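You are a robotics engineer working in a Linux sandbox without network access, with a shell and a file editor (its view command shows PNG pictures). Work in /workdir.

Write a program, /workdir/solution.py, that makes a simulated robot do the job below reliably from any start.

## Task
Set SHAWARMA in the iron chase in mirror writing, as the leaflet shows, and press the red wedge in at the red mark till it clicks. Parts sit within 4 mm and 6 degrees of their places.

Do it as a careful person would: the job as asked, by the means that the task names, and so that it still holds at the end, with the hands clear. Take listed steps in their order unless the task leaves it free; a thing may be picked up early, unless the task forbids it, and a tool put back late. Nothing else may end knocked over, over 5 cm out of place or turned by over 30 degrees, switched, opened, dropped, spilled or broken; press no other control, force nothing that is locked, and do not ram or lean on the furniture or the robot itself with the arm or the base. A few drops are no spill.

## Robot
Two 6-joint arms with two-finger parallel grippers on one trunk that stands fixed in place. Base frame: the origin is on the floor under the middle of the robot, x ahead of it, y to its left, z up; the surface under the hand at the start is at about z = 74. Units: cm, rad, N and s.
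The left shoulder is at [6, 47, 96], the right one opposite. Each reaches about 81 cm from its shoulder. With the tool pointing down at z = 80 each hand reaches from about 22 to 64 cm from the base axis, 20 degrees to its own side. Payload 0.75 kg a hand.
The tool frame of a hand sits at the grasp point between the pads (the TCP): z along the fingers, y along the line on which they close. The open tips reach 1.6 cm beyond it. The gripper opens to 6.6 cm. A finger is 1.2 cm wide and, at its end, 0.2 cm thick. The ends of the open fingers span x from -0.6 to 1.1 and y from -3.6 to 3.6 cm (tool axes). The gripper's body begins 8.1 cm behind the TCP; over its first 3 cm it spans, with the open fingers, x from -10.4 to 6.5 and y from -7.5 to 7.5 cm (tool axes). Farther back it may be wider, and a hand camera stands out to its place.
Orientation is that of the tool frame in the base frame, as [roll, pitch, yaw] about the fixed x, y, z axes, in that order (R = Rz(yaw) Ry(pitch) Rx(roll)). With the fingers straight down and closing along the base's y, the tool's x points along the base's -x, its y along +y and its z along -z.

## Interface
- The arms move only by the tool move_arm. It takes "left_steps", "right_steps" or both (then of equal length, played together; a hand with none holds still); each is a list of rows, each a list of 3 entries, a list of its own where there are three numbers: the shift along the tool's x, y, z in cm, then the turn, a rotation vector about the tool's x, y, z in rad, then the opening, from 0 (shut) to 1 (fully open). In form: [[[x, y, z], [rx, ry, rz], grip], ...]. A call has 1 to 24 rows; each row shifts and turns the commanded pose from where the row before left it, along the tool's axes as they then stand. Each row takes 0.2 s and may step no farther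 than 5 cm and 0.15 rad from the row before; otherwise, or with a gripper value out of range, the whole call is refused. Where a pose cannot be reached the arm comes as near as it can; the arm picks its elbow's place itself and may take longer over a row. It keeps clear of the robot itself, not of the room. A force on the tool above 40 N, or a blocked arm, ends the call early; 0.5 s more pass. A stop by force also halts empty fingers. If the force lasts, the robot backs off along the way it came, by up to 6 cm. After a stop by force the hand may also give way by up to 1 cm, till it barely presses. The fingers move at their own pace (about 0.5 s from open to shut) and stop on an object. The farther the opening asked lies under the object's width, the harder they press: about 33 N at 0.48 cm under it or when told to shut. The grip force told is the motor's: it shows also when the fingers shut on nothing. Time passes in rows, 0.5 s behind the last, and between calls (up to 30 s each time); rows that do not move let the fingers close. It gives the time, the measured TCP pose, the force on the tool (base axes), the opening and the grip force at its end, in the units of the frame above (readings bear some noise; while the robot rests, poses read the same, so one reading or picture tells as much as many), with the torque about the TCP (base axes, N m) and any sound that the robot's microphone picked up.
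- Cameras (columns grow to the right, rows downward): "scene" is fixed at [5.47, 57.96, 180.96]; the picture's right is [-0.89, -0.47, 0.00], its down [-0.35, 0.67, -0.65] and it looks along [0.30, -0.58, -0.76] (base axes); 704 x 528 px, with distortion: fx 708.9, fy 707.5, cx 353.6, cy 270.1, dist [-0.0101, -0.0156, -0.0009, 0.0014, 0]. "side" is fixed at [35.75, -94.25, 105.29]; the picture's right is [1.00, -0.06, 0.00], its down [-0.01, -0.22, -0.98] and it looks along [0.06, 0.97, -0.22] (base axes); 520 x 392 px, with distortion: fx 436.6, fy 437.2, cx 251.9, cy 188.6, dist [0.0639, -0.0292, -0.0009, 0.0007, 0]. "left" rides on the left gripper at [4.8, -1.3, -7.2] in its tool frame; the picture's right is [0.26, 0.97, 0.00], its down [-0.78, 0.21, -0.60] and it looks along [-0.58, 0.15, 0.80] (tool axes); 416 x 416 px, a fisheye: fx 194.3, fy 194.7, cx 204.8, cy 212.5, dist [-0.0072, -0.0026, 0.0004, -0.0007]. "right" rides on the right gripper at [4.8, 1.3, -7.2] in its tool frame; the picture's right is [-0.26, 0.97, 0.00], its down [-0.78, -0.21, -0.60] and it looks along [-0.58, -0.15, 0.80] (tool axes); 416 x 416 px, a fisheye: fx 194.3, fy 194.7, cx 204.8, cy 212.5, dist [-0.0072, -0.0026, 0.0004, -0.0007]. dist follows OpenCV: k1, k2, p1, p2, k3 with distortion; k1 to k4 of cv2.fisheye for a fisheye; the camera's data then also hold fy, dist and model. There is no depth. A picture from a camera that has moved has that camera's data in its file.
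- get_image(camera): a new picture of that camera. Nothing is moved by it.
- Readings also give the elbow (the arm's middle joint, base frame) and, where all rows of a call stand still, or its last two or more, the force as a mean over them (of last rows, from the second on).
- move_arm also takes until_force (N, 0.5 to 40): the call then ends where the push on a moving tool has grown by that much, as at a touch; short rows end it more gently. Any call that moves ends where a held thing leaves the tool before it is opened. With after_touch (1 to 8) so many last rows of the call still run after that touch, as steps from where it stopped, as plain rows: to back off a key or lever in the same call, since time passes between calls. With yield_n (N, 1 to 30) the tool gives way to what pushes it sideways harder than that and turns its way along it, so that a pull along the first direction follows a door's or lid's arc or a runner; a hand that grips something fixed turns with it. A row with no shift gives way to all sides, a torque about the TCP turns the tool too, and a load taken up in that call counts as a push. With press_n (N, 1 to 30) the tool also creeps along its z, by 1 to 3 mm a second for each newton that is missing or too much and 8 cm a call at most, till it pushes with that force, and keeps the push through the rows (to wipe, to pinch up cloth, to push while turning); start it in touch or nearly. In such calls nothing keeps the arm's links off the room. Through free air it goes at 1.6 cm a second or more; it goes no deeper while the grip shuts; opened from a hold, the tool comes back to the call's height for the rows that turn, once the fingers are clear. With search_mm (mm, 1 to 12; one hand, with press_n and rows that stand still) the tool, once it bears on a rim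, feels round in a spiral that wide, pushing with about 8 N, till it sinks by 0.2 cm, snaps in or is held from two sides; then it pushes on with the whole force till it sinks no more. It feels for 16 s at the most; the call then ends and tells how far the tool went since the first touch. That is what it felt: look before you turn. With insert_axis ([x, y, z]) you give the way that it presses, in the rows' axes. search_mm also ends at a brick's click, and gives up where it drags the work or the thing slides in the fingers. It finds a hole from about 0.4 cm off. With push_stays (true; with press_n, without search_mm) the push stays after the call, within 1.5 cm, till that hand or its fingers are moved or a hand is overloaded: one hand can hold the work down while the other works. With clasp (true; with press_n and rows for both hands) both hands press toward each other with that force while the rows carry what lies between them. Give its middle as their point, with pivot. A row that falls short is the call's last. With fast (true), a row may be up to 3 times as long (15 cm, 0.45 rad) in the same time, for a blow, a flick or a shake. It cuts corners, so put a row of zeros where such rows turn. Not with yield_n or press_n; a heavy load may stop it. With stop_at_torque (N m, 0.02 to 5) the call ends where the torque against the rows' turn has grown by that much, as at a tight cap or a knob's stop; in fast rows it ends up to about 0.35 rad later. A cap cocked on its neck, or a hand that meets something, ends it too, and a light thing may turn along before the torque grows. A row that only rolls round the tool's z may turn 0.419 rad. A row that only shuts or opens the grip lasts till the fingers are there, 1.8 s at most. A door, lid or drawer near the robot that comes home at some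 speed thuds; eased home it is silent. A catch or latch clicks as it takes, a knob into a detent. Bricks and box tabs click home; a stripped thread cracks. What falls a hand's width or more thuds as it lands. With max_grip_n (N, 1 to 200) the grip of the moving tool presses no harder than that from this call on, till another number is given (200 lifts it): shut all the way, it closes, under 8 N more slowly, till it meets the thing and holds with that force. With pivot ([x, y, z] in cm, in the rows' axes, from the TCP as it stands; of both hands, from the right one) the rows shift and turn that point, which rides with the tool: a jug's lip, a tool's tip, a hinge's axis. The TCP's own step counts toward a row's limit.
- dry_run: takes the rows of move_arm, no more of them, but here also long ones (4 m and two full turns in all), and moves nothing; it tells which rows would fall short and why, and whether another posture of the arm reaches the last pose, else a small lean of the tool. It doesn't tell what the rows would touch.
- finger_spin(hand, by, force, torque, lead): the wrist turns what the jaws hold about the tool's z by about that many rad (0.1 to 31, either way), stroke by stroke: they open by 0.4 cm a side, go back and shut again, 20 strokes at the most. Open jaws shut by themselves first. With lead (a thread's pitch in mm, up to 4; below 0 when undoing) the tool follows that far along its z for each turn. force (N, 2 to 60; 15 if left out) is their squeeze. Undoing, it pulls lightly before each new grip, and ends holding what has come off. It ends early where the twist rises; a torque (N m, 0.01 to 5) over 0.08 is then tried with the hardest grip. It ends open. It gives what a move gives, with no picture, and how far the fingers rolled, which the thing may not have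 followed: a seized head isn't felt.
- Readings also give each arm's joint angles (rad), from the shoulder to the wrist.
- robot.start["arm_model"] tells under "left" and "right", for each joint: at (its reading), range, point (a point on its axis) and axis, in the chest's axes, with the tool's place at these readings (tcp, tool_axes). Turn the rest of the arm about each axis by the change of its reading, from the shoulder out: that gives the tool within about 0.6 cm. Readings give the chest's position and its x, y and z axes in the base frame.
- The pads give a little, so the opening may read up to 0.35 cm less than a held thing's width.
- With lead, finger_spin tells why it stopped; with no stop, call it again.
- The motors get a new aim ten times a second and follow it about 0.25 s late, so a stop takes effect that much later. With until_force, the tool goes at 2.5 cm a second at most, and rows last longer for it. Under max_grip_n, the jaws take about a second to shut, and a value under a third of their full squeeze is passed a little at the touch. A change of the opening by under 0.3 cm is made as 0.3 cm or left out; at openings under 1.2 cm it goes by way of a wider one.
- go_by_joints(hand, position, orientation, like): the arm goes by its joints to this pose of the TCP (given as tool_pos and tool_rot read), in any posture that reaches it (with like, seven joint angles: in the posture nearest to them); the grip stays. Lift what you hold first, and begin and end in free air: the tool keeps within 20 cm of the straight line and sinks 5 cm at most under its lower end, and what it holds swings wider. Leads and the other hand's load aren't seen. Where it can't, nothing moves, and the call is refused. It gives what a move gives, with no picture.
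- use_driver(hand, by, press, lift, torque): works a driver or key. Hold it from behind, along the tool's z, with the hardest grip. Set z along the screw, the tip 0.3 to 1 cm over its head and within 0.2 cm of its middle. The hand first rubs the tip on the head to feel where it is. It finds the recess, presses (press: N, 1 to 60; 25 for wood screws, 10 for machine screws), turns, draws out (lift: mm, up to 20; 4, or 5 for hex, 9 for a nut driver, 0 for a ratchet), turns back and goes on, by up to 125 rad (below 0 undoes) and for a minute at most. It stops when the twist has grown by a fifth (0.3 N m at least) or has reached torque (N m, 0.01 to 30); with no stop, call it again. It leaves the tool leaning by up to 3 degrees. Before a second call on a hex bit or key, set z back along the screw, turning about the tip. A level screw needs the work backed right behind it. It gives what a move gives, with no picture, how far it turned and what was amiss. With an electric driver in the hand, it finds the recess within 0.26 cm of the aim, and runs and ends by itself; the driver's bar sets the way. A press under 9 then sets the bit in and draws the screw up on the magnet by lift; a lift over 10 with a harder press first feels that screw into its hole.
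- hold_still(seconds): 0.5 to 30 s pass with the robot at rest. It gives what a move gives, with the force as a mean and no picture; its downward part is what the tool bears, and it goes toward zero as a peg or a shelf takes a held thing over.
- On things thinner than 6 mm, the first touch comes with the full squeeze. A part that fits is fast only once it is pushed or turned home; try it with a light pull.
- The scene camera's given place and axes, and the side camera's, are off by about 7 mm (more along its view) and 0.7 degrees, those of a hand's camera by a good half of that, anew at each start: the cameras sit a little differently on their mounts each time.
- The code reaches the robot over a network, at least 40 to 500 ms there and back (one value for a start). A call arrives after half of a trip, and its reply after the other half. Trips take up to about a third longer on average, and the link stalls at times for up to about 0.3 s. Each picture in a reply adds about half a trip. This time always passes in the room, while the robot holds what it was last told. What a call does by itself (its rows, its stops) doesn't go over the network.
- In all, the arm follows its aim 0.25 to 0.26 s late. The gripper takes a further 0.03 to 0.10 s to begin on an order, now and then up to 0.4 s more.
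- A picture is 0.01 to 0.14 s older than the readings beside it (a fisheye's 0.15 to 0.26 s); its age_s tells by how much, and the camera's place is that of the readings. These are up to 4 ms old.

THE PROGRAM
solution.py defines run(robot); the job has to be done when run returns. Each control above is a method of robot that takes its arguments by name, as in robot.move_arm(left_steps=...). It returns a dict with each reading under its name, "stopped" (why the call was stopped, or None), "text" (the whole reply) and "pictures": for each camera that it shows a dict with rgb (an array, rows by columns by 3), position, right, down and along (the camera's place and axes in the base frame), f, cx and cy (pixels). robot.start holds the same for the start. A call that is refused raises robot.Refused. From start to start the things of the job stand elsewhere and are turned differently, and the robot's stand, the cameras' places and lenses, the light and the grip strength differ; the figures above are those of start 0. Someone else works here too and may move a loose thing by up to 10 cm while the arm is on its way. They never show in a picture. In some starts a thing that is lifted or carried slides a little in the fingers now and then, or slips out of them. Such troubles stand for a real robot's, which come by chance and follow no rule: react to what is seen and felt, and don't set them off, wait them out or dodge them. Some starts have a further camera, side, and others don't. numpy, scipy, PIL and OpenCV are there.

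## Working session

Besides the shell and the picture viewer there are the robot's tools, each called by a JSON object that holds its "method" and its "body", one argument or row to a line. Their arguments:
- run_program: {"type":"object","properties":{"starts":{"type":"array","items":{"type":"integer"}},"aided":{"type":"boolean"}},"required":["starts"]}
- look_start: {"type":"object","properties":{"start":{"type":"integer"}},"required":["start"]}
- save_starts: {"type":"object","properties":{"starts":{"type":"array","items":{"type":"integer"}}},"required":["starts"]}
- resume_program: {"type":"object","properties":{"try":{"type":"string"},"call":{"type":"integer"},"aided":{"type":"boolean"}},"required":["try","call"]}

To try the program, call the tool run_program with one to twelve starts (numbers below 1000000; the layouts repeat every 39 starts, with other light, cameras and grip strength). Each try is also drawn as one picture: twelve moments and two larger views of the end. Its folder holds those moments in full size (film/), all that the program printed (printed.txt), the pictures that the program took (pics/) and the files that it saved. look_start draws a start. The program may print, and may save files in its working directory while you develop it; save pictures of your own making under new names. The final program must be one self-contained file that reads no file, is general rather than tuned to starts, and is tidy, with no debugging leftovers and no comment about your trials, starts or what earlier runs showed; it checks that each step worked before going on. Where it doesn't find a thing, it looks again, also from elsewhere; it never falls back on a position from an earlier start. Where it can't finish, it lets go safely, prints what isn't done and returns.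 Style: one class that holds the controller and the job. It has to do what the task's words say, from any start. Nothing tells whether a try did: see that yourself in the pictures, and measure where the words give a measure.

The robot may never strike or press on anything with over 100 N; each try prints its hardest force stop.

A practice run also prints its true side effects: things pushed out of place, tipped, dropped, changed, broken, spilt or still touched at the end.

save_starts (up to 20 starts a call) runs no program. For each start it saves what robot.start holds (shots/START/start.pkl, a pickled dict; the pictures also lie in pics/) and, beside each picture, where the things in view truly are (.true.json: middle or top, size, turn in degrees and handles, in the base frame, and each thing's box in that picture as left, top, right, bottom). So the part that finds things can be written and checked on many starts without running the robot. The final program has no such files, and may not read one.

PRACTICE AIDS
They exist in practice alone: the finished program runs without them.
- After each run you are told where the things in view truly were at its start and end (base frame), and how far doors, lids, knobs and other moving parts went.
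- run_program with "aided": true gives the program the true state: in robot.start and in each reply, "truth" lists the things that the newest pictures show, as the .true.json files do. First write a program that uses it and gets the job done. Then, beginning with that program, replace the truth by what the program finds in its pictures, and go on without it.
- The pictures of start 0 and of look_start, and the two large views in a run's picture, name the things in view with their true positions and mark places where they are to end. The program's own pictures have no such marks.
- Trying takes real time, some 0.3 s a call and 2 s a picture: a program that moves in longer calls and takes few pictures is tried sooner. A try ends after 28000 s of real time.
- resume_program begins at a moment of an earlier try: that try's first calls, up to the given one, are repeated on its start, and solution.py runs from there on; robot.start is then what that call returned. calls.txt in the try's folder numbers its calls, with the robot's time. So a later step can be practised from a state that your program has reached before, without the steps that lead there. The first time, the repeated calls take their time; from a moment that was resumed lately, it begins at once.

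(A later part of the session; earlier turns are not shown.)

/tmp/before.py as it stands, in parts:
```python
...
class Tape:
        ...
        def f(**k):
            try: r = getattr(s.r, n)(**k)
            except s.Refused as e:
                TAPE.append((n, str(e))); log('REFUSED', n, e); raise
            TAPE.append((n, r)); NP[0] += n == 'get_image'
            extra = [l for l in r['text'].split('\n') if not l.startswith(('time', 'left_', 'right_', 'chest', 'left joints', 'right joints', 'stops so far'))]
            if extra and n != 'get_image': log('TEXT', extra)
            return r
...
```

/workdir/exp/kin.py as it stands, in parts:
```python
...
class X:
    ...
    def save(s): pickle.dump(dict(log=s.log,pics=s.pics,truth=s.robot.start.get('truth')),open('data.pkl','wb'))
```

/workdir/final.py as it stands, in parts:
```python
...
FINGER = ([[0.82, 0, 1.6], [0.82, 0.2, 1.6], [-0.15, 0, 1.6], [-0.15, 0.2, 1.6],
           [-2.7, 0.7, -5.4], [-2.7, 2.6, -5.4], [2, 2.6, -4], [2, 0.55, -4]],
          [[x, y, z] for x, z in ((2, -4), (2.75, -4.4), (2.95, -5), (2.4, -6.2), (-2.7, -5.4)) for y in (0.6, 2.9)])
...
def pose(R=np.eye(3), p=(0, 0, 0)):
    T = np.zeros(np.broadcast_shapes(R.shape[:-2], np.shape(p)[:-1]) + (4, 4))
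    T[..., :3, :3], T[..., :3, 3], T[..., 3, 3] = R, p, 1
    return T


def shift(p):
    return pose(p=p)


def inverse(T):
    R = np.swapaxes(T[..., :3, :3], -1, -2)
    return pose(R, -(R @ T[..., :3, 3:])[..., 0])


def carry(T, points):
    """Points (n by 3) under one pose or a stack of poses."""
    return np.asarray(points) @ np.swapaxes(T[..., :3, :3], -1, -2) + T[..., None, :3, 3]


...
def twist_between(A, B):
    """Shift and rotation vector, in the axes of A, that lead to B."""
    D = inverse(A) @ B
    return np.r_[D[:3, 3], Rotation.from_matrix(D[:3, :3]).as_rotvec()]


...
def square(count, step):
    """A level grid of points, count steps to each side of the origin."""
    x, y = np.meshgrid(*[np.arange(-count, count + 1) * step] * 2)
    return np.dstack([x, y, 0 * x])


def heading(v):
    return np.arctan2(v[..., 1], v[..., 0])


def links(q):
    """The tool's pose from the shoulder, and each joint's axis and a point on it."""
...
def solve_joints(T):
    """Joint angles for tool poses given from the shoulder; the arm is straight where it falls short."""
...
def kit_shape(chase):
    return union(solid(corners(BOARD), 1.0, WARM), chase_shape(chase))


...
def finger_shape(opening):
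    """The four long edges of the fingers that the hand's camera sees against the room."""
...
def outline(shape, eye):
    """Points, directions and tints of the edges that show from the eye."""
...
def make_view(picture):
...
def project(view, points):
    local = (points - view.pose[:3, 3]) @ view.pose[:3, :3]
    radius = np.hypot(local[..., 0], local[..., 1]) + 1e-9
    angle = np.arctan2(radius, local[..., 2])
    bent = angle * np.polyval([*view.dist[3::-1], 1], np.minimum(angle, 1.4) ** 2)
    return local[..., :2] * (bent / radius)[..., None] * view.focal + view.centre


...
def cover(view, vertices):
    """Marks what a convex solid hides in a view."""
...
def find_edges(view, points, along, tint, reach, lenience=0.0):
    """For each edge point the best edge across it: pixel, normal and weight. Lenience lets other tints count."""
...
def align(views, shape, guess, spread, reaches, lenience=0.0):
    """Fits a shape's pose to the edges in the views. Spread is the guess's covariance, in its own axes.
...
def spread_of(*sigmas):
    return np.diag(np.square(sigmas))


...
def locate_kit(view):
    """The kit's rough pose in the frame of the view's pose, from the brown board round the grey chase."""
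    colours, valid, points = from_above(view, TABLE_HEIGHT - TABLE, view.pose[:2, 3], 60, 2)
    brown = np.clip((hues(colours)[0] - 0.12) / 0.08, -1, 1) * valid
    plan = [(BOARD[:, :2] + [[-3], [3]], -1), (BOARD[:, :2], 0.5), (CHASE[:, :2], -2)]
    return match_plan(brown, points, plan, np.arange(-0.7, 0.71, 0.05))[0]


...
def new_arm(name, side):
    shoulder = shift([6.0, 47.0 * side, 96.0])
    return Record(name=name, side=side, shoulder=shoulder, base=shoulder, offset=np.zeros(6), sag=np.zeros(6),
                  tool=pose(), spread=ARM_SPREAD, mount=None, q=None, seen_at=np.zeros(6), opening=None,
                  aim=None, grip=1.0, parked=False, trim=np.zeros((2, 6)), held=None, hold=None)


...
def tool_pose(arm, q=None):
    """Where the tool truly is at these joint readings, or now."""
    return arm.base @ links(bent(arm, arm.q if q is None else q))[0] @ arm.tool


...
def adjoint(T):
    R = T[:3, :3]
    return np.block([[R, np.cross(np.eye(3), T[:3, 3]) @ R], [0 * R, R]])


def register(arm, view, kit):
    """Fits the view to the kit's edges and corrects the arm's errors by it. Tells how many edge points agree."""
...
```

View /workdir/v/s49.png

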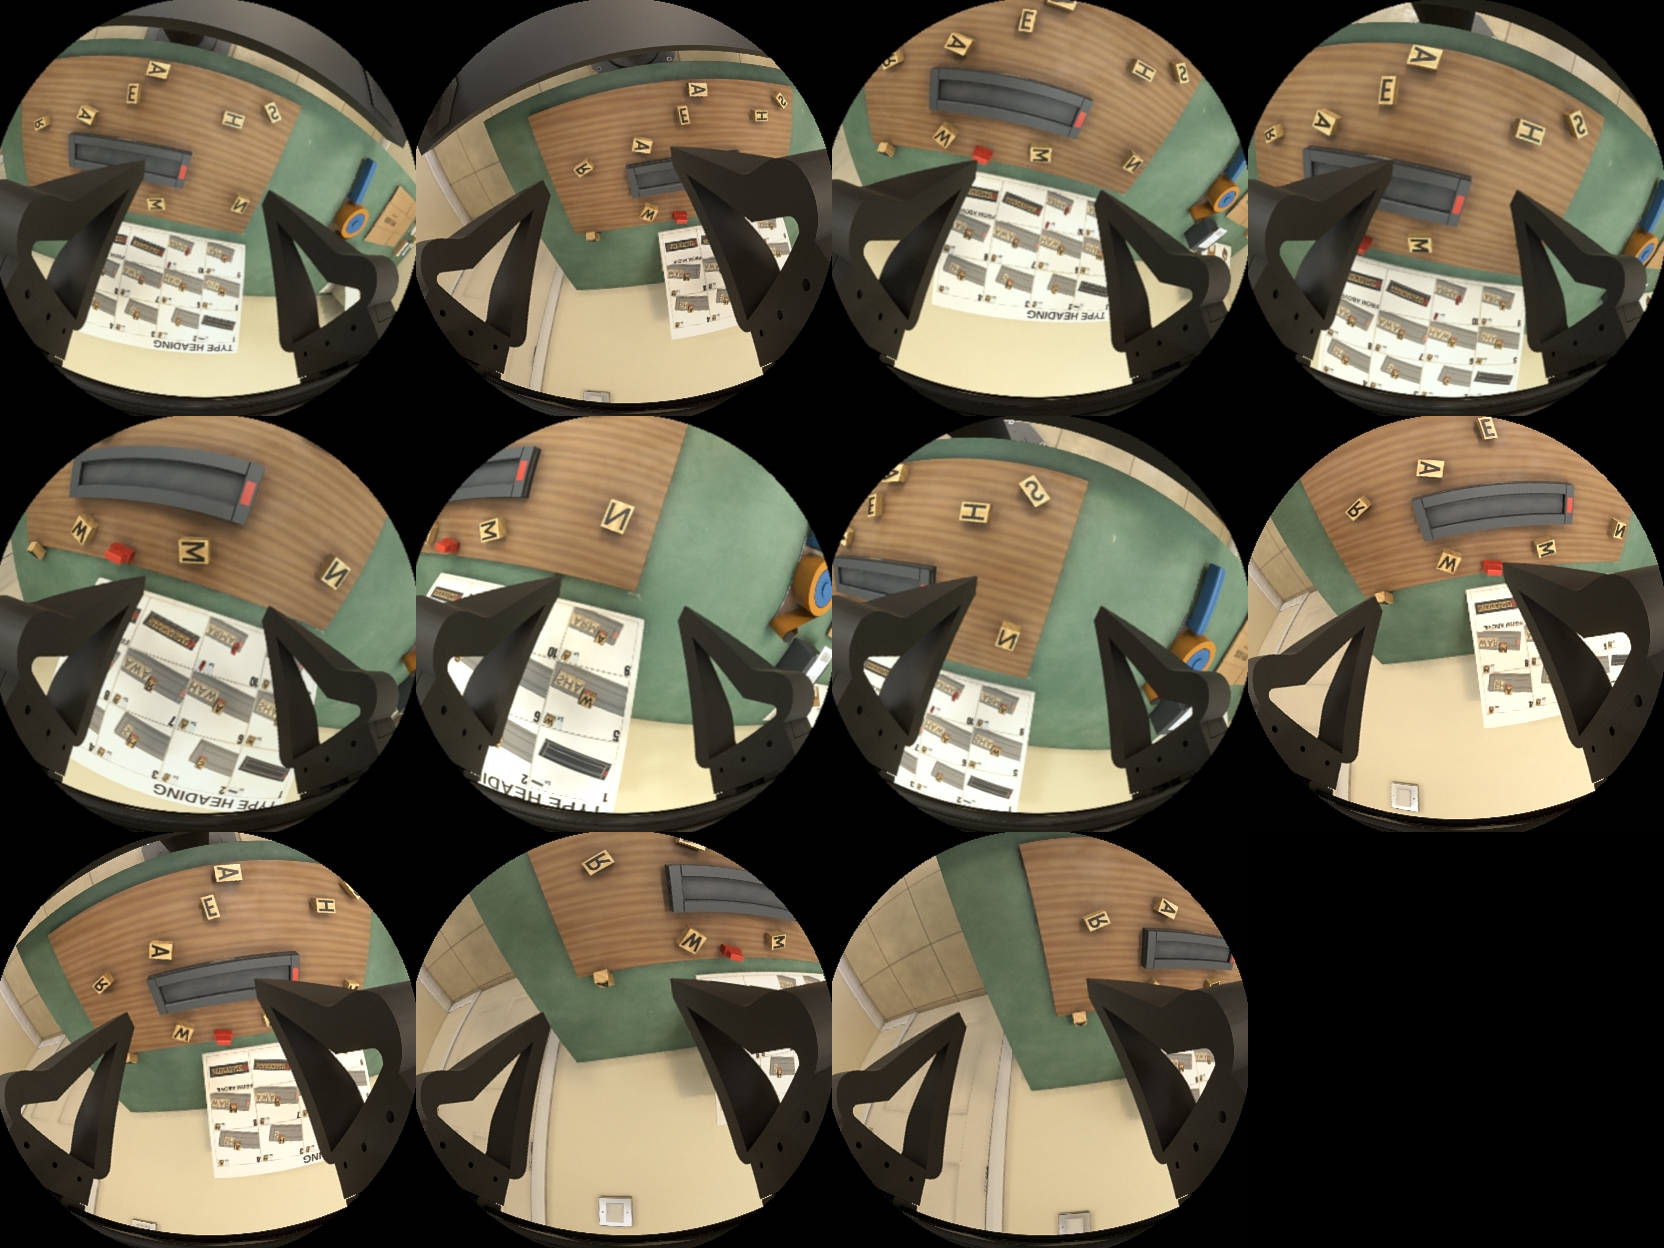

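```bash
cd /workdir; cat > t/k1.py <<'E'
import sys, json, glob, pickle
import numpy as np
from PIL import Image
exec(open('final.py').read())
def load(p):
    d=json.load(open(p[:-4]+'.json')); d['rgb']=np.array(Image.open(p).convert('RGB')); return d
st=pickle.load(open('shots/0/start.pkl','rb'))
NOM={}
for name,side in (('left',1),('right',-1)):
    T=pose(Rotation.from_euler('xyz',st[name+'_tool_rot']).as_matrix(),st[name+'_tool_pos'])
    NOM[name]=inverse(T)@make_view(st['pictures'][name]).pose
def meet(d,name,verbose=True):
    arm=new_arm(name,1 if name=='left' else -1); arm.opening=6.59
    view=make_view(d)
    arm.q=solve_joints(inverse(arm.shoulder)@view.pose@inverse(NOM[name]))
    view.pose = inverse(arm.shoulder @ links(arm.q)[0]) @ view.pose
    spread = adjoint(view.pose) @ spread_of(0.25, 0.25, 0.6, 0.006, 0.006, 0.006) @ adjoint(view.pose).T
    fit = align([view], finger_shape(arm.opening), pose(), spread, (20, 14, 10, 6, 4, 3, 2))
    arm.mount = inverse(fit.pose) @ view.pose
    off=twist_between(view.pose,arm.mount)
    view.pose = arm.mount
    for side, piece in product((-1, 1), FINGER):
        cover(view, (piece + Y * arm.opening / 2) * [1, side, 1])
    view.pose = tool_pose(arm) @ arm.mount
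    K=locate_kit(view)
    arm.base = inverse(K) @ arm.base
    n=register(arm,view,kit_shape(pose()))
    if verbose: print(name,'finger',round(fit.support,2),fit.found,off.round(3),'kit',K[:3,3].round(1),round(heading(K[:3,0]),2),'found',n)
    return arm,view,fit,n
if __name__=='__main__':
    for p in sorted(glob.glob('runs/%s/pics/*.png'%sys.argv[1])):
        name=p.split('_')[-1][:-4]
        if name in NOM:
            print(p[-14:],end=' '); meet(load(p),name)
E
python t/k1.py 024_start49
```

```text
s/000_left.png left finger 0.96 68 [ 0.02  -0.08   0.003 -0.    -0.     0.002] kit [43.6 -0.2 75.2] 0.0 found 196
/000_right.png right finger 0.32 23 [-0.04  -0.179 -0.379 -0.001 -0.001 -0.001] kit [42.6  1.2 75.2] -0.05 found 174
s/006_left.png left finger 0.99 68 [ 0.021 -0.094  0.016 -0.001 -0.001  0.002] kit [44.   0.4 75.2] 0.0 found 236
s/008_left.png left finger 0.88 63 [ 0.022 -0.07  -0.021 -0.    -0.001  0.001] kit [44.   0.6 75.2] 0.0 found 196
s/011_left.png left finger 0.97 69 [ 0.029 -0.093  0.007 -0.001 -0.001  0.003] kit [43.8  0.8 75.2] 0.0 found 186
s/014_left.png left finger 0.99 69 [ 0.023 -0.09   0.007 -0.001 -0.     0.003] kit [42.5 45.7 75.2] 0.05 found 0
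s/016_left.png left finger 0.96 67 [ 0.022 -0.086 -0.    -0.001 -0.001  0.002] kit [43.8  1.2 75.2] 0.0 found 99
/021_right.png right finger 0.33 24 [-0.03  -0.209 -0.314 -0.001 -0.001 -0.001] kit [42.6  2.2 75.2] -0.05 found 217
/025_right.png right finger 0.32 23 [-0.038 -0.175 -0.372 -0.    -0.001 -0.001] kit [42.2  1.3 75.2] -0.05 found 213
/028_right.png right finger 0.99 70 [ 0.681  0.495  0.568 -0.001 -0.001 -0.003] kit [44.5  2.6 75.2] -0.05 found 135
/032_right.png right finger 0.32 23 [-0.036 -0.177 -0.377 -0.    -0.001 -0.001] kit [44.7  1.7 75.2] -0.05 found 102
```

{"method": "save_starts", "body": {
  "starts": [1000,1001,1002,1003,1004,1005,1006,1007,1008,1009,1010,1011,1012,1013,1014,1015,1016,1017,1018,1019]
}}

```text
shots/1000: start.pkl, pics/000_scene.true.json, pics/000_right.true.json, pics/000_left.true.json, pics/000_side.true.json
shots/1001: start.pkl, pics/000_scene.true.json, pics/000_right.true.json, pics/000_left.true.json, pics/000_side.true.json
shots/1002: start.pkl, pics/000_scene.true.json, pics/000_right.true.json, pics/000_left.true.json, pics/000_side.true.json
shots/1003: start.pkl, pics/000_scene.true.json, pics/000_right.true.json, pics/000_left.true.json, pics/000_side.true.json
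shots/1004: start.pkl, pics/000_scene.true.json, pics/000_right.true.json, pics/000_left.true.json, pics/000_side.true.json
shots/1005: start.pkl, pics/000_scene.true.json, pics/000_right.true.json, pics/000_left.true.json, pics/000_side.true.json
shots/1006: start.pkl, pics/000_scene.true.json, pics/000_right.true.json, pics/000_left.true.json, pics/000_side.true.json
shots/1007: start.pkl, pics/000_scene.true.json, pics/000_right.true.json, pics/000_left.true.json, pics/000_side.true.json
shots/1008: start.pkl, pics/000_scene.true.json, pics/000_right.true.json, pics/000_left.true.json, pics/000_side.true.json
shots/1009: start.pkl, pics/000_scene.true.json, pics/000_right.true.json, pics/000_left.true.json, pics/000_side.true.json
shots/1010: start.pkl, pics/000_scene.true.json, pics/000_right.true.json, pics/000_left.true.json, pics/000_side.true.json
shots/1011: start.pkl, pics/000_scene.true.json, pics/000_right.true.json, pics/000_left.true.json, pics/000_side.true.json
shots/1012: start.pkl, pics/000_scene.true.json, pics/000_right.true.json, pics/000_left.true.json, pics/000_side.true.json
shots/1013: start.pkl, pics/000_scene.true.json, pics/000_right.true.json, pics/000_left.true.json, pics/000_side.true.json
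shots/1014: start.pkl, pics/000_scene.true.json, pics/000_right.true.json, pics/000_left.true.json, pics/000_side.true.json
shots/1015: start.pkl, pics/000_scene.true.json, pics/000_right.true.json, pics/000_left.true.json, pics/000_side.true.json
shots/1016: start.pkl, pics/000_scene.true.json, pics/000_right.true.json, pics/000_left.true.json, pics/000_side.true.json
shots/1017: start.pkl, pics/000_scene.true.json, pics/000_right.true.json, pics/000_left.true.json, pics/000_side.true.json
shots/1018: start.pkl, pics/000_scene.true.json, pics/000_right.true.json, pics/000_left.true.json, pics/000_side.true.json
shots/1019: start.pkl, pics/000_scene.true.json, pics/000_right.true.json, pics/000_left.true.json, pics/000_side.true.json
```

```bash
cd /workdir; df -h . | tail -1; du -sh shots runs; ls shots | wc -l
```

```text
/dev/vda        252G   15G   67G  19% /
238M	shots
2.2G	runs
60
```

{"method": "save_starts", "body": {
  "starts": [1020,1021,1022,1023,1024,1025,1026,1027,1028,1029,1030,1031,1032,1033,1034,1035,1036,1037,1038,1039]
}}

```text
shots/1020: start.pkl, pics/000_scene.true.json, pics/000_right.true.json, pics/000_left.true.json, pics/000_side.true.json
shots/1021: start.pkl, pics/000_scene.true.json, pics/000_right.true.json, pics/000_left.true.json, pics/000_side.true.json
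shots/1022: start.pkl, pics/000_scene.true.json, pics/000_right.true.json, pics/000_left.true.json, pics/000_side.true.json
shots/1023: start.pkl, pics/000_scene.true.json, pics/000_right.true.json, pics/000_left.true.json, pics/000_side.true.json
shots/1024: start.pkl, pics/000_scene.true.json, pics/000_right.true.json, pics/000_left.true.json, pics/000_side.true.json
shots/1025: start.pkl, pics/000_scene.true.json, pics/000_right.true.json, pics/000_left.true.json, pics/000_side.true.json
shots/1026: start.pkl, pics/000_scene.true.json, pics/000_right.true.json, pics/000_left.true.json, pics/000_side.true.json
shots/1027: start.pkl, pics/000_scene.true.json, pics/000_right.true.json, pics/000_left.true.json, pics/000_side.true.json
shots/1028: start.pkl, pics/000_scene.true.json, pics/000_right.true.json, pics/000_left.true.json, pics/000_side.true.json
shots/1029: start.pkl, pics/000_scene.true.json, pics/000_right.true.json, pics/000_left.true.json, pics/000_side.true.json
shots/1030: start.pkl, pics/000_scene.true.json, pics/000_right.true.json, pics/000_left.true.json, pics/000_side.true.json
shots/1031: start.pkl, pics/000_scene.true.json, pics/000_right.true.json, pics/000_left.true.json, pics/000_side.true.json
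shots/1032: start.pkl, pics/000_scene.true.json, pics/000_right.true.json, pics/000_left.true.json, pics/000_side.true.json
shots/1033: start.pkl, pics/000_scene.true.json, pics/000_right.true.json, pics/000_left.true.json, pics/000_side.true.json
shots/1034: start.pkl, pics/000_scene.true.json, pics/000_right.true.json, pics/000_left.true.json, pics/000_side.true.json
shots/1035: start.pkl, pics/000_scene.true.json, pics/000_right.true.json, pics/000_left.true.json, pics/000_side.true.json
shots/1036: start.pkl, pics/000_scene.true.json, pics/000_right.true.json, pics/000_left.true.json, pics/000_side.true.json
shots/1037: start.pkl, pics/000_scene.true.json, pics/000_right.true.json, pics/000_left.true.json, pics/000_side.true.json
shots/1038: start.pkl, pics/000_scene.true.json, pics/000_right.true.json, pics/000_left.true.json, pics/000_side.true.json
shots/1039: start.pkl, pics/000_scene.true.json, pics/000_right.true.json, pics/000_left.true.json, pics/000_side.true.json
```

{"method": "save_starts", "body": {
  "starts": [1040,1041,1042,1043,1044,1045,1046,1047,1048,1049,1050,1051,1052,1053,1054,1055,1056,1057,1058,1059]
}}

```text
shots/1040: start.pkl, pics/000_scene.true.json, pics/000_right.true.json, pics/000_left.true.json, pics/000_side.true.json
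shots/1041: start.pkl, pics/000_scene.true.json, pics/000_right.true.json, pics/000_left.true.json, pics/000_side.true.json
shots/1042: start.pkl, pics/000_scene.true.json, pics/000_right.true.json, pics/000_left.true.json, pics/000_side.true.json
shots/1043: start.pkl, pics/000_scene.true.json, pics/000_right.true.json, pics/000_left.true.json, pics/000_side.true.json
shots/1044: start.pkl, pics/000_scene.true.json, pics/000_right.true.json, pics/000_left.true.json, pics/000_side.true.json
shots/1045: start.pkl, pics/000_scene.true.json, pics/000_right.true.json, pics/000_left.true.json, pics/000_side.true.json
shots/1046: start.pkl, pics/000_scene.true.json, pics/000_right.true.json, pics/000_left.true.json, pics/000_side.true.json
shots/1047: start.pkl, pics/000_scene.true.json, pics/000_right.true.json, pics/000_left.true.json, pics/000_side.true.json
shots/1048: start.pkl, pics/000_scene.true.json, pics/000_right.true.json, pics/000_left.true.json, pics/000_side.true.json
shots/1049: start.pkl, pics/000_scene.true.json, pics/000_right.true.json, pics/000_left.true.json, pics/000_side.true.json
shots/1050: start.pkl, pics/000_scene.true.json, pics/000_right.true.json, pics/000_left.true.json, pics/000_side.true.json
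shots/1051: start.pkl, pics/000_scene.true.json, pics/000_right.true.json, pics/000_left.true.json, pics/000_side.true.json
shots/1052: start.pkl, pics/000_scene.true.json, pics/000_right.true.json, pics/000_left.true.json, pics/000_side.true.json
shots/1053: start.pkl, pics/000_scene.true.json, pics/000_right.true.json, pics/000_left.true.json, pics/000_side.true.json
shots/1054: start.pkl, pics/000_scene.true.json, pics/000_right.true.json, pics/000_left.true.json, pics/000_side.true.json
shots/1055: start.pkl, pics/000_scene.true.json, pics/000_right.true.json, pics/000_left.true.json, pics/000_side.true.json
shots/1056: start.pkl, pics/000_scene.true.json, pics/000_right.true.json, pics/000_left.true.json, pics/000_side.true.json
shots/1057: start.pkl, pics/000_scene.true.json, pics/000_right.true.json, pics/000_left.true.json, pics/000_side.true.json
shots/1058: start.pkl, pics/000_scene.true.json, pics/000_right.true.json, pics/000_left.true.json, pics/000_side.true.json
shots/1059: start.pkl, pics/000_scene.true.json, pics/000_right.true.json, pics/000_left.true.json, pics/000_side.true.json
```

{"method": "save_starts", "body": {
  "starts": [1060,1061,1062,1063,1064,1065,1066,1067,1068,1069,1070,1071,1072,1073,1074,1075,1076,1077,1078,1079]
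}}

```text
shots/1060: start.pkl, pics/000_scene.true.json, pics/000_right.true.json, pics/000_left.true.json, pics/000_side.true.json
shots/1061: start.pkl, pics/000_scene.true.json, pics/000_right.true.json, pics/000_left.true.json, pics/000_side.true.json
shots/1062: start.pkl, pics/000_scene.true.json, pics/000_right.true.json, pics/000_left.true.json, pics/000_side.true.json
shots/1063: start.pkl, pics/000_scene.true.json, pics/000_right.true.json, pics/000_left.true.json, pics/000_side.true.json
shots/1064: start.pkl, pics/000_scene.true.json, pics/000_right.true.json, pics/000_left.true.json, pics/000_side.true.json
shots/1065: start.pkl, pics/000_scene.true.json, pics/000_right.true.json, pics/000_left.true.json, pics/000_side.true.json
shots/1066: start.pkl, pics/000_scene.true.json, pics/000_right.true.json, pics/000_left.true.json, pics/000_side.true.json
shots/1067: start.pkl, pics/000_scene.true.json, pics/000_right.true.json, pics/000_left.true.json, pics/000_side.true.json
shots/1068: start.pkl, pics/000_scene.true.json, pics/000_right.true.json, pics/000_left.true.json, pics/000_side.true.json
shots/1069: start.pkl, pics/000_scene.true.json, pics/000_right.true.json, pics/000_left.true.json, pics/000_side.true.json
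shots/1070: start.pkl, pics/000_scene.true.json, pics/000_right.true.json, pics/000_left.true.json, pics/000_side.true.json
shots/1071: start.pkl, pics/000_scene.true.json, pics/000_right.true.json, pics/000_left.true.json, pics/000_side.true.json
shots/1072: start.pkl, pics/000_scene.true.json, pics/000_right.true.json, pics/000_left.true.json, pics/000_side.true.json
shots/1073: start.pkl, pics/000_scene.true.json, pics/000_right.true.json, pics/000_left.true.json, pics/000_side.true.json
shots/1074: start.pkl, pics/000_scene.true.json, pics/000_right.true.json, pics/000_left.true.json, pics/000_side.true.json
shots/1075: start.pkl, pics/000_scene.true.json, pics/000_right.true.json, pics/000_left.true.json, pics/000_side.true.json
shots/1076: start.pkl, pics/000_scene.true.json, pics/000_right.true.json, pics/000_left.true.json, pics/000_side.true.json
shots/1077: start.pkl, pics/000_scene.true.json, pics/000_right.true.json, pics/000_left.true.json, pics/000_side.true.json
shots/1078: start.pkl, pics/000_scene.true.json, pics/000_right.true.json, pics/000_left.true.json, pics/000_side.true.json
shots/1079: start.pkl, pics/000_scene.true.json, pics/000_right.true.json, pics/000_left.true.json, pics/000_side.true.json
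```

{"method": "save_starts", "body": {
  "starts": [1080,1081,1082,1083,1084,1085,1086,1087,1088,1089,1090,1091,1092,1093,1094,1095,1096,1097,1098,1099]
}}

```text
shots/1080: start.pkl, pics/000_scene.true.json, pics/000_right.true.json, pics/000_left.true.json, pics/000_side.true.json
shots/1081: start.pkl, pics/000_scene.true.json, pics/000_right.true.json, pics/000_left.true.json, pics/000_side.true.json
shots/1082: start.pkl, pics/000_scene.true.json, pics/000_right.true.json, pics/000_left.true.json, pics/000_side.true.json
shots/1083: start.pkl, pics/000_scene.true.json, pics/000_right.true.json, pics/000_left.true.json, pics/000_side.true.json
shots/1084: start.pkl, pics/000_scene.true.json, pics/000_right.true.json, pics/000_left.true.json, pics/000_side.true.json
shots/1085: start.pkl, pics/000_scene.true.json, pics/000_right.true.json, pics/000_left.true.json, pics/000_side.true.json
shots/1086: start.pkl, pics/000_scene.true.json, pics/000_right.true.json, pics/000_left.true.json, pics/000_side.true.json
shots/1087: start.pkl, pics/000_scene.true.json, pics/000_right.true.json, pics/000_left.true.json, pics/000_side.true.json
shots/1088: start.pkl, pics/000_scene.true.json, pics/000_right.true.json, pics/000_left.true.json, pics/000_side.true.json
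shots/1089: start.pkl, pics/000_scene.true.json, pics/000_right.true.json, pics/000_left.true.json, pics/000_side.true.json
shots/1090: start.pkl, pics/000_scene.true.json, pics/000_right.true.json, pics/000_left.true.json, pics/000_side.true.json
shots/1091: start.pkl, pics/000_scene.true.json, pics/000_right.true.json, pics/000_left.true.json, pics/000_side.true.json
shots/1092: start.pkl, pics/000_scene.true.json, pics/000_right.true.json, pics/000_left.true.json, pics/000_side.true.json
shots/1093: start.pkl, pics/000_scene.true.json, pics/000_right.true.json, pics/000_left.true.json, pics/000_side.true.json
shots/1094: start.pkl, pics/000_scene.true.json, pics/000_right.true.json, pics/000_left.true.json, pics/000_side.true.json
shots/1095: start.pkl, pics/000_scene.true.json, pics/000_right.true.json, pics/000_left.true.json, pics/000_side.true.json
shots/1096: start.pkl, pics/000_scene.true.json, pics/000_right.true.json, pics/000_left.true.json, pics/000_side.true.json
shots/1097: start.pkl, pics/000_scene.true.json, pics/000_right.true.json, pics/000_left.true.json, pics/000_side.true.json
shots/1098: start.pkl, pics/000_scene.true.json, pics/000_right.true.json, pics/000_left.true.json, pics/000_side.true.json
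shots/1099: start.pkl, pics/000_scene.true.json, pics/000_right.true.json, pics/000_left.true.json, pics/000_side.true.json
```

{"method": "save_starts", "body": {
  "starts": [1100,1101,1102,1103,1104,1105,1106,1107,1108,1109,1110,1111,1112,1113,1114,1115,1116,1117,1118,1119]
}}

```text
shots/1100: start.pkl, pics/000_scene.true.json, pics/000_right.true.json, pics/000_left.true.json, pics/000_side.true.json
shots/1101: start.pkl, pics/000_scene.true.json, pics/000_right.true.json, pics/000_left.true.json, pics/000_side.true.json
shots/1102: start.pkl, pics/000_scene.true.json, pics/000_right.true.json, pics/000_left.true.json, pics/000_side.true.json
shots/1103: start.pkl, pics/000_scene.true.json, pics/000_right.true.json, pics/000_left.true.json, pics/000_side.true.json
shots/1104: start.pkl, pics/000_scene.true.json, pics/000_right.true.json, pics/000_left.true.json, pics/000_side.true.json
shots/1105: start.pkl, pics/000_scene.true.json, pics/000_right.true.json, pics/000_left.true.json, pics/000_side.true.json
shots/1106: start.pkl, pics/000_scene.true.json, pics/000_right.true.json, pics/000_left.true.json, pics/000_side.true.json
shots/1107: start.pkl, pics/000_scene.true.json, pics/000_right.true.json, pics/000_left.true.json, pics/000_side.true.json
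shots/1108: start.pkl, pics/000_scene.true.json, pics/000_right.true.json, pics/000_left.true.json, pics/000_side.true.json
shots/1109: start.pkl, pics/000_scene.true.json, pics/000_right.true.json, pics/000_left.true.json, pics/000_side.true.json
shots/1110: start.pkl, pics/000_scene.true.json, pics/000_right.true.json, pics/000_left.true.json, pics/000_side.true.json
shots/1111: start.pkl, pics/000_scene.true.json, pics/000_right.true.json, pics/000_left.true.json, pics/000_side.true.json
shots/1112: start.pkl, pics/000_scene.true.json, pics/000_right.true.json, pics/000_left.true.json, pics/000_side.true.json
shots/1113: start.pkl, pics/000_scene.true.json, pics/000_right.true.json, pics/000_left.true.json, pics/000_side.true.json
shots/1114: start.pkl, pics/000_scene.true.json, pics/000_right.true.json, pics/000_left.true.json, pics/000_side.true.json
shots/1115: start.pkl, pics/000_scene.true.json, pics/000_right.true.json, pics/000_left.true.json, pics/000_side.true.json
shots/1116: start.pkl, pics/000_scene.true.json, pics/000_right.true.json, pics/000_left.true.json, pics/000_side.true.json
shots/1117: start.pkl, pics/000_scene.true.json, pics/000_right.true.json, pics/000_left.true.json, pics/000_side.true.json
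shots/1118: start.pkl, pics/000_scene.true.json, pics/000_right.true.json, pics/000_left.true.json, pics/000_side.true.json
shots/1119: start.pkl, pics/000_scene.true.json, pics/000_right.true.json, pics/000_left.true.json, pics/000_side.true.json
```

{"method": "save_starts", "body": {
  "starts": [1120,1121,1122,1123,1124,1125,1126,1127,1128,1129,1130,1131,1132,1133,1134,1135,1136,1137,1138,1139]
}}

```text
shots/1120: start.pkl, pics/000_scene.true.json, pics/000_right.true.json, pics/000_left.true.json, pics/000_side.true.json
shots/1121: start.pkl, pics/000_scene.true.json, pics/000_right.true.json, pics/000_left.true.json, pics/000_side.true.json
shots/1122: start.pkl, pics/000_scene.true.json, pics/000_right.true.json, pics/000_left.true.json, pics/000_side.true.json
shots/1123: start.pkl, pics/000_scene.true.json, pics/000_right.true.json, pics/000_left.true.json, pics/000_side.true.json
shots/1124: start.pkl, pics/000_scene.true.json, pics/000_right.true.json, pics/000_left.true.json, pics/000_side.true.json
shots/1125: start.pkl, pics/000_scene.true.json, pics/000_right.true.json, pics/000_left.true.json, pics/000_side.true.json
shots/1126: start.pkl, pics/000_scene.true.json, pics/000_right.true.json, pics/000_left.true.json, pics/000_side.true.json
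shots/1127: start.pkl, pics/000_scene.true.json, pics/000_right.true.json, pics/000_left.true.json, pics/000_side.true.json
shots/1128: start.pkl, pics/000_scene.true.json, pics/000_right.true.json, pics/000_left.true.json, pics/000_side.true.json
shots/1129: start.pkl, pics/000_scene.true.json, pics/000_right.true.json, pics/000_left.true.json, pics/000_side.true.json
shots/1130: start.pkl, pics/000_scene.true.json, pics/000_right.true.json, pics/000_left.true.json, pics/000_side.true.json
shots/1131: start.pkl, pics/000_scene.true.json, pics/000_right.true.json, pics/000_left.true.json, pics/000_side.true.json
shots/1132: start.pkl, pics/000_scene.true.json, pics/000_right.true.json, pics/000_left.true.json, pics/000_side.true.json
shots/1133: start.pkl, pics/000_scene.true.json, pics/000_right.true.json, pics/000_left.true.json, pics/000_side.true.json
shots/1134: start.pkl, pics/000_scene.true.json, pics/000_right.true.json, pics/000_left.true.json, pics/000_side.true.json
shots/1135: start.pkl, pics/000_scene.true.json, pics/000_right.true.json, pics/000_left.true.json, pics/000_side.true.json
shots/1136: start.pkl, pics/000_scene.true.json, pics/000_right.true.json, pics/000_left.true.json, pics/000_side.true.json
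shots/1137: start.pkl, pics/000_scene.true.json, pics/000_right.true.json, pics/000_left.true.json, pics/000_side.true.json
shots/1138: start.pkl, pics/000_scene.true.json, pics/000_right.true.json, pics/000_left.true.json, pics/000_side.true.json
shots/1139: start.pkl, pics/000_scene.true.json, pics/000_right.true.json, pics/000_left.true.json, pics/000_side.true.json
```

{"method": "save_starts", "body": {
  "starts": [1140,1141,1142,1143,1144,1145,1146,1147,1148,1149,1150,1151,1152,1153,1154,1155,1156,1157,1158,1159]
}}

```text
shots/1140: start.pkl, pics/000_scene.true.json, pics/000_right.true.json, pics/000_left.true.json, pics/000_side.true.json
shots/1141: start.pkl, pics/000_scene.true.json, pics/000_right.true.json, pics/000_left.true.json, pics/000_side.true.json
shots/1142: start.pkl, pics/000_scene.true.json, pics/000_right.true.json, pics/000_left.true.json, pics/000_side.true.json
shots/1143: start.pkl, pics/000_scene.true.json, pics/000_right.true.json, pics/000_left.true.json, pics/000_side.true.json
shots/1144: start.pkl, pics/000_scene.true.json, pics/000_right.true.json, pics/000_left.true.json, pics/000_side.true.json
shots/1145: start.pkl, pics/000_scene.true.json, pics/000_right.true.json, pics/000_left.true.json, pics/000_side.true.json
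shots/1146: start.pkl, pics/000_scene.true.json, pics/000_right.true.json, pics/000_left.true.json, pics/000_side.true.json
shots/1147: start.pkl, pics/000_scene.true.json, pics/000_right.true.json, pics/000_left.true.json, pics/000_side.true.json
shots/1148: start.pkl, pics/000_scene.true.json, pics/000_right.true.json, pics/000_left.true.json, pics/000_side.true.json
shots/1149: start.pkl, pics/000_scene.true.json, pics/000_right.true.json, pics/000_left.true.json, pics/000_side.true.json
shots/1150: start.pkl, pics/000_scene.true.json, pics/000_right.true.json, pics/000_left.true.json, pics/000_side.true.json
shots/1151: start.pkl, pics/000_scene.true.json, pics/000_right.true.json, pics/000_left.true.json, pics/000_side.true.json
shots/1152: start.pkl, pics/000_scene.true.json, pics/000_right.true.json, pics/000_left.true.json, pics/000_side.true.json
shots/1153: start.pkl, pics/000_scene.true.json, pics/000_right.true.json, pics/000_left.true.json, pics/000_side.true.json
shots/1154: start.pkl, pics/000_scene.true.json, pics/000_right.true.json, pics/000_left.true.json, pics/000_side.true.json
shots/1155: start.pkl, pics/000_scene.true.json, pics/000_right.true.json, pics/000_left.true.json, pics/000_side.true.json
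shots/1156: start.pkl, pics/000_scene.true.json, pics/000_right.true.json, pics/000_left.true.json, pics/000_side.true.json
shots/1157: start.pkl, pics/000_scene.true.json, pics/000_right.true.json, pics/000_left.true.json, pics/000_side.true.json
shots/1158: start.pkl, pics/000_scene.true.json, pics/000_right.true.json, pics/000_left.true.json, pics/000_side.true.json
shots/1159: start.pkl, pics/000_scene.true.json, pics/000_right.true.json, pics/000_left.true.json, pics/000_side.true.json
```

```bash
cd /workdir; cat > t/k2.py <<'E'
import sys, json, glob, pickle, os, time
import numpy as np
exec(open('final.py').read())
res=[]
for s in sorted(map(int,os.listdir('shots'))):
    st=pickle.load(open(f'shots/{s}/start.pkl','rb'))
    for name in ('left','right'):
        T=pose(Rotation.from_euler('xyz',st[name+'_tool_rot']).as_matrix(),st[name+'_tool_pos'])
        view=make_view(st['pictures'][name]); view.pose=inverse(T)@view.pose
        spread = adjoint(view.pose) @ spread_of(0.25, 0.25, 0.6, 0.006, 0.006, 0.006) @ adjoint(view.pose).T
        sh=finger_shape(st[name+'_opening'])
        one = align([view], sh, pose(), spread, (20, 14, 10, 6, 4, 3, 2))
        t=time.time()
        fits=[align([view], sh, shift(view.pose[:3,:3]@o), spread, (20, 14, 10, 6, 4, 3, 2)) for o in square(1,0.6).reshape(-1,3)]
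        t=time.time()-t
        best=max(fits,key=lambda f:f.support)
        off=twist_between(view.pose,inverse(best.pose)@view.pose)
        res.append((s,name=='left',one.support,best.support,*off,sum(f.support>0.8 for f in fits),view.focal[0],*view.centre,*view.pose[:3,3]))
        if one.support<0.85 or best.support<0.85: print(s,name,round(one.support,2),round(best.support,2),off.round(3))
res=np.array(res); np.save('/tmp/k2.npy',res)
print(len(res),t); np.set_printoptions(precision=3,suppress=True,linewidth=150)
print('std',res[:,4:].std(0)); print('max',abs(res[:,4:]).max(0)); print('mean',res[:,4:].mean(0))
print(np.percentile(res[:,3],[0,1,5,25,50]))
E
python t/k2.py
```

```text
0 left 0.79 0.81 [ 0.236  0.083 -0.357  0.002  0.007 -0.001]
1 right 0.81 0.82 [-0.038 -0.031  0.621 -0.004 -0.002  0.001]
2 left 0.84 0.84 [ 0.125 -0.224  0.544  0.002 -0.001  0.003]
4 left 0.84 0.85 [-0.197 -0.354 -0.214  0.     0.004  0.002]
4 right 0.79 0.81 [ 0.127 -0.023 -0.033  0.005 -0.005  0.004]
8 left 0.84 0.84 [-0.124 -0.31  -0.193  0.001 -0.002  0.001]
20 left 0.85 0.86 [-0.043  0.102  0.389  0.004  0.003  0.001]
22 right 0.82 0.82 [-0.219  0.139 -0.288  0.001 -0.002 -0.   ]
23 left 0.81 0.81 [ 0.074  0.195  0.87   0.002  0.001 -0.004]
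25 right 0.79 0.79 [ 0.078  0.372  0.228  0.001 -0.004  0.006]
27 left 0.81 0.82 [-0.326  0.361  0.58   0.006  0.003 -0.002]
27 right 0.85 0.85 [ 0.082  0.136 -0.133 -0.002  0.002  0.001]
29 left 0.74 0.75 [-0.019  0.476  0.136  0.002  0.005 -0.002]
29 right 0.75 0.75 [-0.017 -0.169  0.235  0.004  0.001 -0.   ]
36 left 0.82 0.85 [-0.106  0.585  0.104 -0.     0.006 -0.006]
37 right 0.85 0.85 [ 0.292  0.61   0.046  0.002 -0.     0.008]
1002 right 0.77 0.78 [ 0.151 -0.195  0.424  0.004 -0.005 -0.002]
1004 right 0.78 0.79 [ 0.312  0.185  0.564 -0.001 -0.004  0.002]
1005 right 0.85 0.86 [ 0.216  0.248  0.266  0.004 -0.002  0.003]
1008 right 0.84 0.85 [ 0.188  0.329  0.471  0.003 -0.003  0.   ]
1012 left 0.82 0.82 [ 0.068  0.264 -0.485 -0.    -0.001 -0.002]
1013 left 0.85 0.85 [-0.215 -0.031 -0.581  0.002 -0.001 -0.001]
1015 left 0.77 0.77 [-0.121 -0.037  0.895  0.004  0.     0.002]
1021 left 0.81 0.81 [-0.042  0.097  0.554  0.005  0.002 -0.001]
1026 left 0.85 0.86 [ 0.313  0.209  0.02   0.002  0.003 -0.003]
1041 left 0.85 0.86 [-0.196  0.286  0.242 -0.001 -0.     0.006]
1043 right 0.85 0.85 [-0.14   0.223 -0.391  0.001 -0.005 -0.001]
1051 right 0.79 0.79 [-0.055  0.24  -0.264  0.002 -0.005  0.002]
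1056 right 0.85 0.86 [-0.389 -0.18  -0.545 -0.001 -0.004  0.003]
1057 left 0.75 0.77 [-0.013 -0.066  0.113 -0.003  0.001  0.004]
1059 left 0.77 0.79 [ 0.099  0.161  0.113  0.002  0.001 -0.004]
1066 right 0.79 0.79 [-0.086  0.413  0.379  0.    -0.    -0.002]
1067 left 0.75 0.75 [ 0.084  0.235  0.377  0.003 -0.001  0.001]
1071 right 0.73 0.73 [-0.321 -0.197 -0.06   0.006  0.003  0.005]
1072 left 0.74 0.74 [0.017 0.052 0.152 0.005 0.    0.004]
1072 right 0.64 0.64 [-0.555  0.078 -0.199  0.001 -0.001  0.005]
1078 left 0.85 0.85 [ 0.179 -0.285  0.004  0.003  0.001 -0.004]
1078 right 0.77 0.77 [-0.015  0.421  0.424 -0.002  0.002 -0.001]
1080 right 0.82 0.85 [-0.009  0.181 -0.035  0.005  0.001 -0.001]
1083 right 0.75 0.75 [ 0.241  0.102 -0.407  0.    -0.004 -0.002]
1091 left 0.74 0.74 [ 0.011  0.41   0.001 -0.     0.     0.006]
1096 left 0.84 0.85 [0.335 0.323 0.675 0.001 0.003 0.001]
1098 left 0.82 0.82 [ 0.149  0.07   0.052  0.001  0.001 -0.001]
1102 left 0.84 0.84 [ 0.05  -0.173  0.018  0.003  0.004 -0.002]
1104 left 0.79 0.81 [ 0.25   0.325  0.143 -0.002  0.001  0.006]
1105 left 0.82 0.84 [ 0.005 -0.076 -0.393  0.005  0.003 -0.003]
1105 right 0.81 0.81 [ 0.327  0.133  0.2    0.002 -0.002 -0.   ]
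1106 left 0.79 0.79 [ 0.087  0.32   0.315  0.001 -0.001  0.003]
1109 left 0.77 0.77 [-0.113  0.457  0.007 -0.    -0.003  0.003]
1109 right 0.85 0.86 [ 0.125  0.309  0.595  0.002 -0.     0.003]
1110 right 0.63 0.81 [ 0.177  0.499  0.011  0.    -0.005  0.003]
1111 left 0.79 0.81 [-0.209  0.019 -0.189  0.003  0.002 -0.003]
1111 right 0.74 0.74 [-0.117  0.341 -0.21  -0.001 -0.002  0.005]
1114 left 0.85 0.86 [ 0.035  0.242  0.754 -0.     0.003  0.004]
1120 left 0.81 0.82 [ 0.239 -0.126 -0.312 -0.002  0.003  0.002]
1121 right 0.85 0.85 [ 0.22   0.038 -0.007  0.005  0.    -0.002]
1126 left 0.84 0.84 [-0.015  0.4   -0.071  0.003  0.001  0.003]
1134 right 0.82 0.82 [ 0.383 -0.217  0.022  0.004 -0.001  0.006]
1135 left 0.75 0.81 [ 0.281 -0.045 -0.075  0.001  0.009  0.001]
1135 right 0.82 0.84 [-0.31  -0.107 -0.637  0.002  0.002  0.004]
1137 left 0.74 0.74 [-0.104 -0.102  0.518  0.003  0.    -0.001]
1138 right 0.74 0.75 [-0.556  0.343 -0.395  0.    -0.003  0.003]
1141 left 0.84 0.84 [ 0.349 -0.011 -0.457  0.003  0.002  0.003]
1141 right 0.68 0.7 [-0.071  0.223 -0.459  0.     0.003 -0.002]
1149 left 0.78 0.79 [-0.354 -0.005 -0.052  0.002  0.001  0.004]
1149 right 0.84 0.85 [-0.164 -0.005 -0.117  0.004 -0.001  0.001]
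1153 right 0.58 0.74 [-0.173  0.394 -0.592 -0.002 -0.005  0.   ]
1154 left 0.74 0.74 [-0.213  0.172 -0.452  0.003 -0.002 -0.002]
1155 left 0.85 0.85 [-0.173  0.087 -0.207 -0.     0.001 -0.003]
1157 left 0.85 0.85 [-0.536 -0.072  0.291  0.005  0.001  0.003]
400 0.06642627716064453
std [0.234 0.235 0.505 0.002 0.003 0.004 2.333 0.    0.    0.    0.058 1.28  0.041]
max [  0.878   0.713   1.531   0.007   0.014   0.013   9.    194.3   204.8   212.5     4.973   1.43    7.262]
mean [  0.033   0.045  -0.067   0.001  -0.      0.001   6.782 194.3   204.8   212.5     4.827   0.     -7.2  ]
[0.644 0.74  0.795 0.89  0.945]
```

```bash
cd /workdir; cat > t/k3.py <<'E'
import sys, json, glob, pickle, os, time
import numpy as np
exec(open('final.py').read())
ims=[]
for s,name in eval(sys.argv[1]):
    st=pickle.load(open(f'shots/{s}/start.pkl','rb'))
    T=pose(Rotation.from_euler('xyz',st[name+'_tool_rot']).as_matrix(),st[name+'_tool_pos'])
    view=make_view(st['pictures'][name]); view.pose=inverse(T)@view.pose
    spread = adjoint(view.pose) @ spread_of(0.25, 0.25, 0.6, 0.006, 0.006, 0.006) @ adjoint(view.pose).T
    sh=finger_shape(st[name+'_opening'])
    fits=[align([view], sh, shift(view.pose[:3,:3]@o), spread, (20, 14, 10, 6, 4, 3, 2)) for o in square(1,0.6).reshape(-1,3)]
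    fit=max(fits,key=lambda f:f.support)
    points, along, tint = outline(sh, (inverse(fit.pose) @ view.pose)[:3, 3])
    P=carry(fit.pose,points)
    px,n,w=find_edges(view,P,along@fit.pose[:3,:3].T,tint,2)
    pr=project(view,P); miss=((px-pr)*n).sum(1)
    im=cv2.resize(np.uint8(view.image),None,fx=2,fy=2,interpolation=cv2.INTER_CUBIC)
    for p,m,ww in zip(pr,miss,w):
        cv2.circle(im,tuple(np.int32(p*2+0.5)),2,(255,0,0) if ww<=0.2 else (0,255,0) if abs(m)<1.2 else (0,0,255),-1)
    ims.append(im[230:680,60:780])
while len(ims)%2: ims.append(ims[0]*0)
cv2.imwrite('v/s.png',np.vstack([np.hstack(ims[i:i+2]) for i in range(0,len(ims),2)])[...,::-1])
E
python t/k3.py "[(1072,'right'),(1141,'right'),(1153,'right'),(1091,'left'),(1137,'left'),(1111,'right')]"
```

```text
(no output)
```

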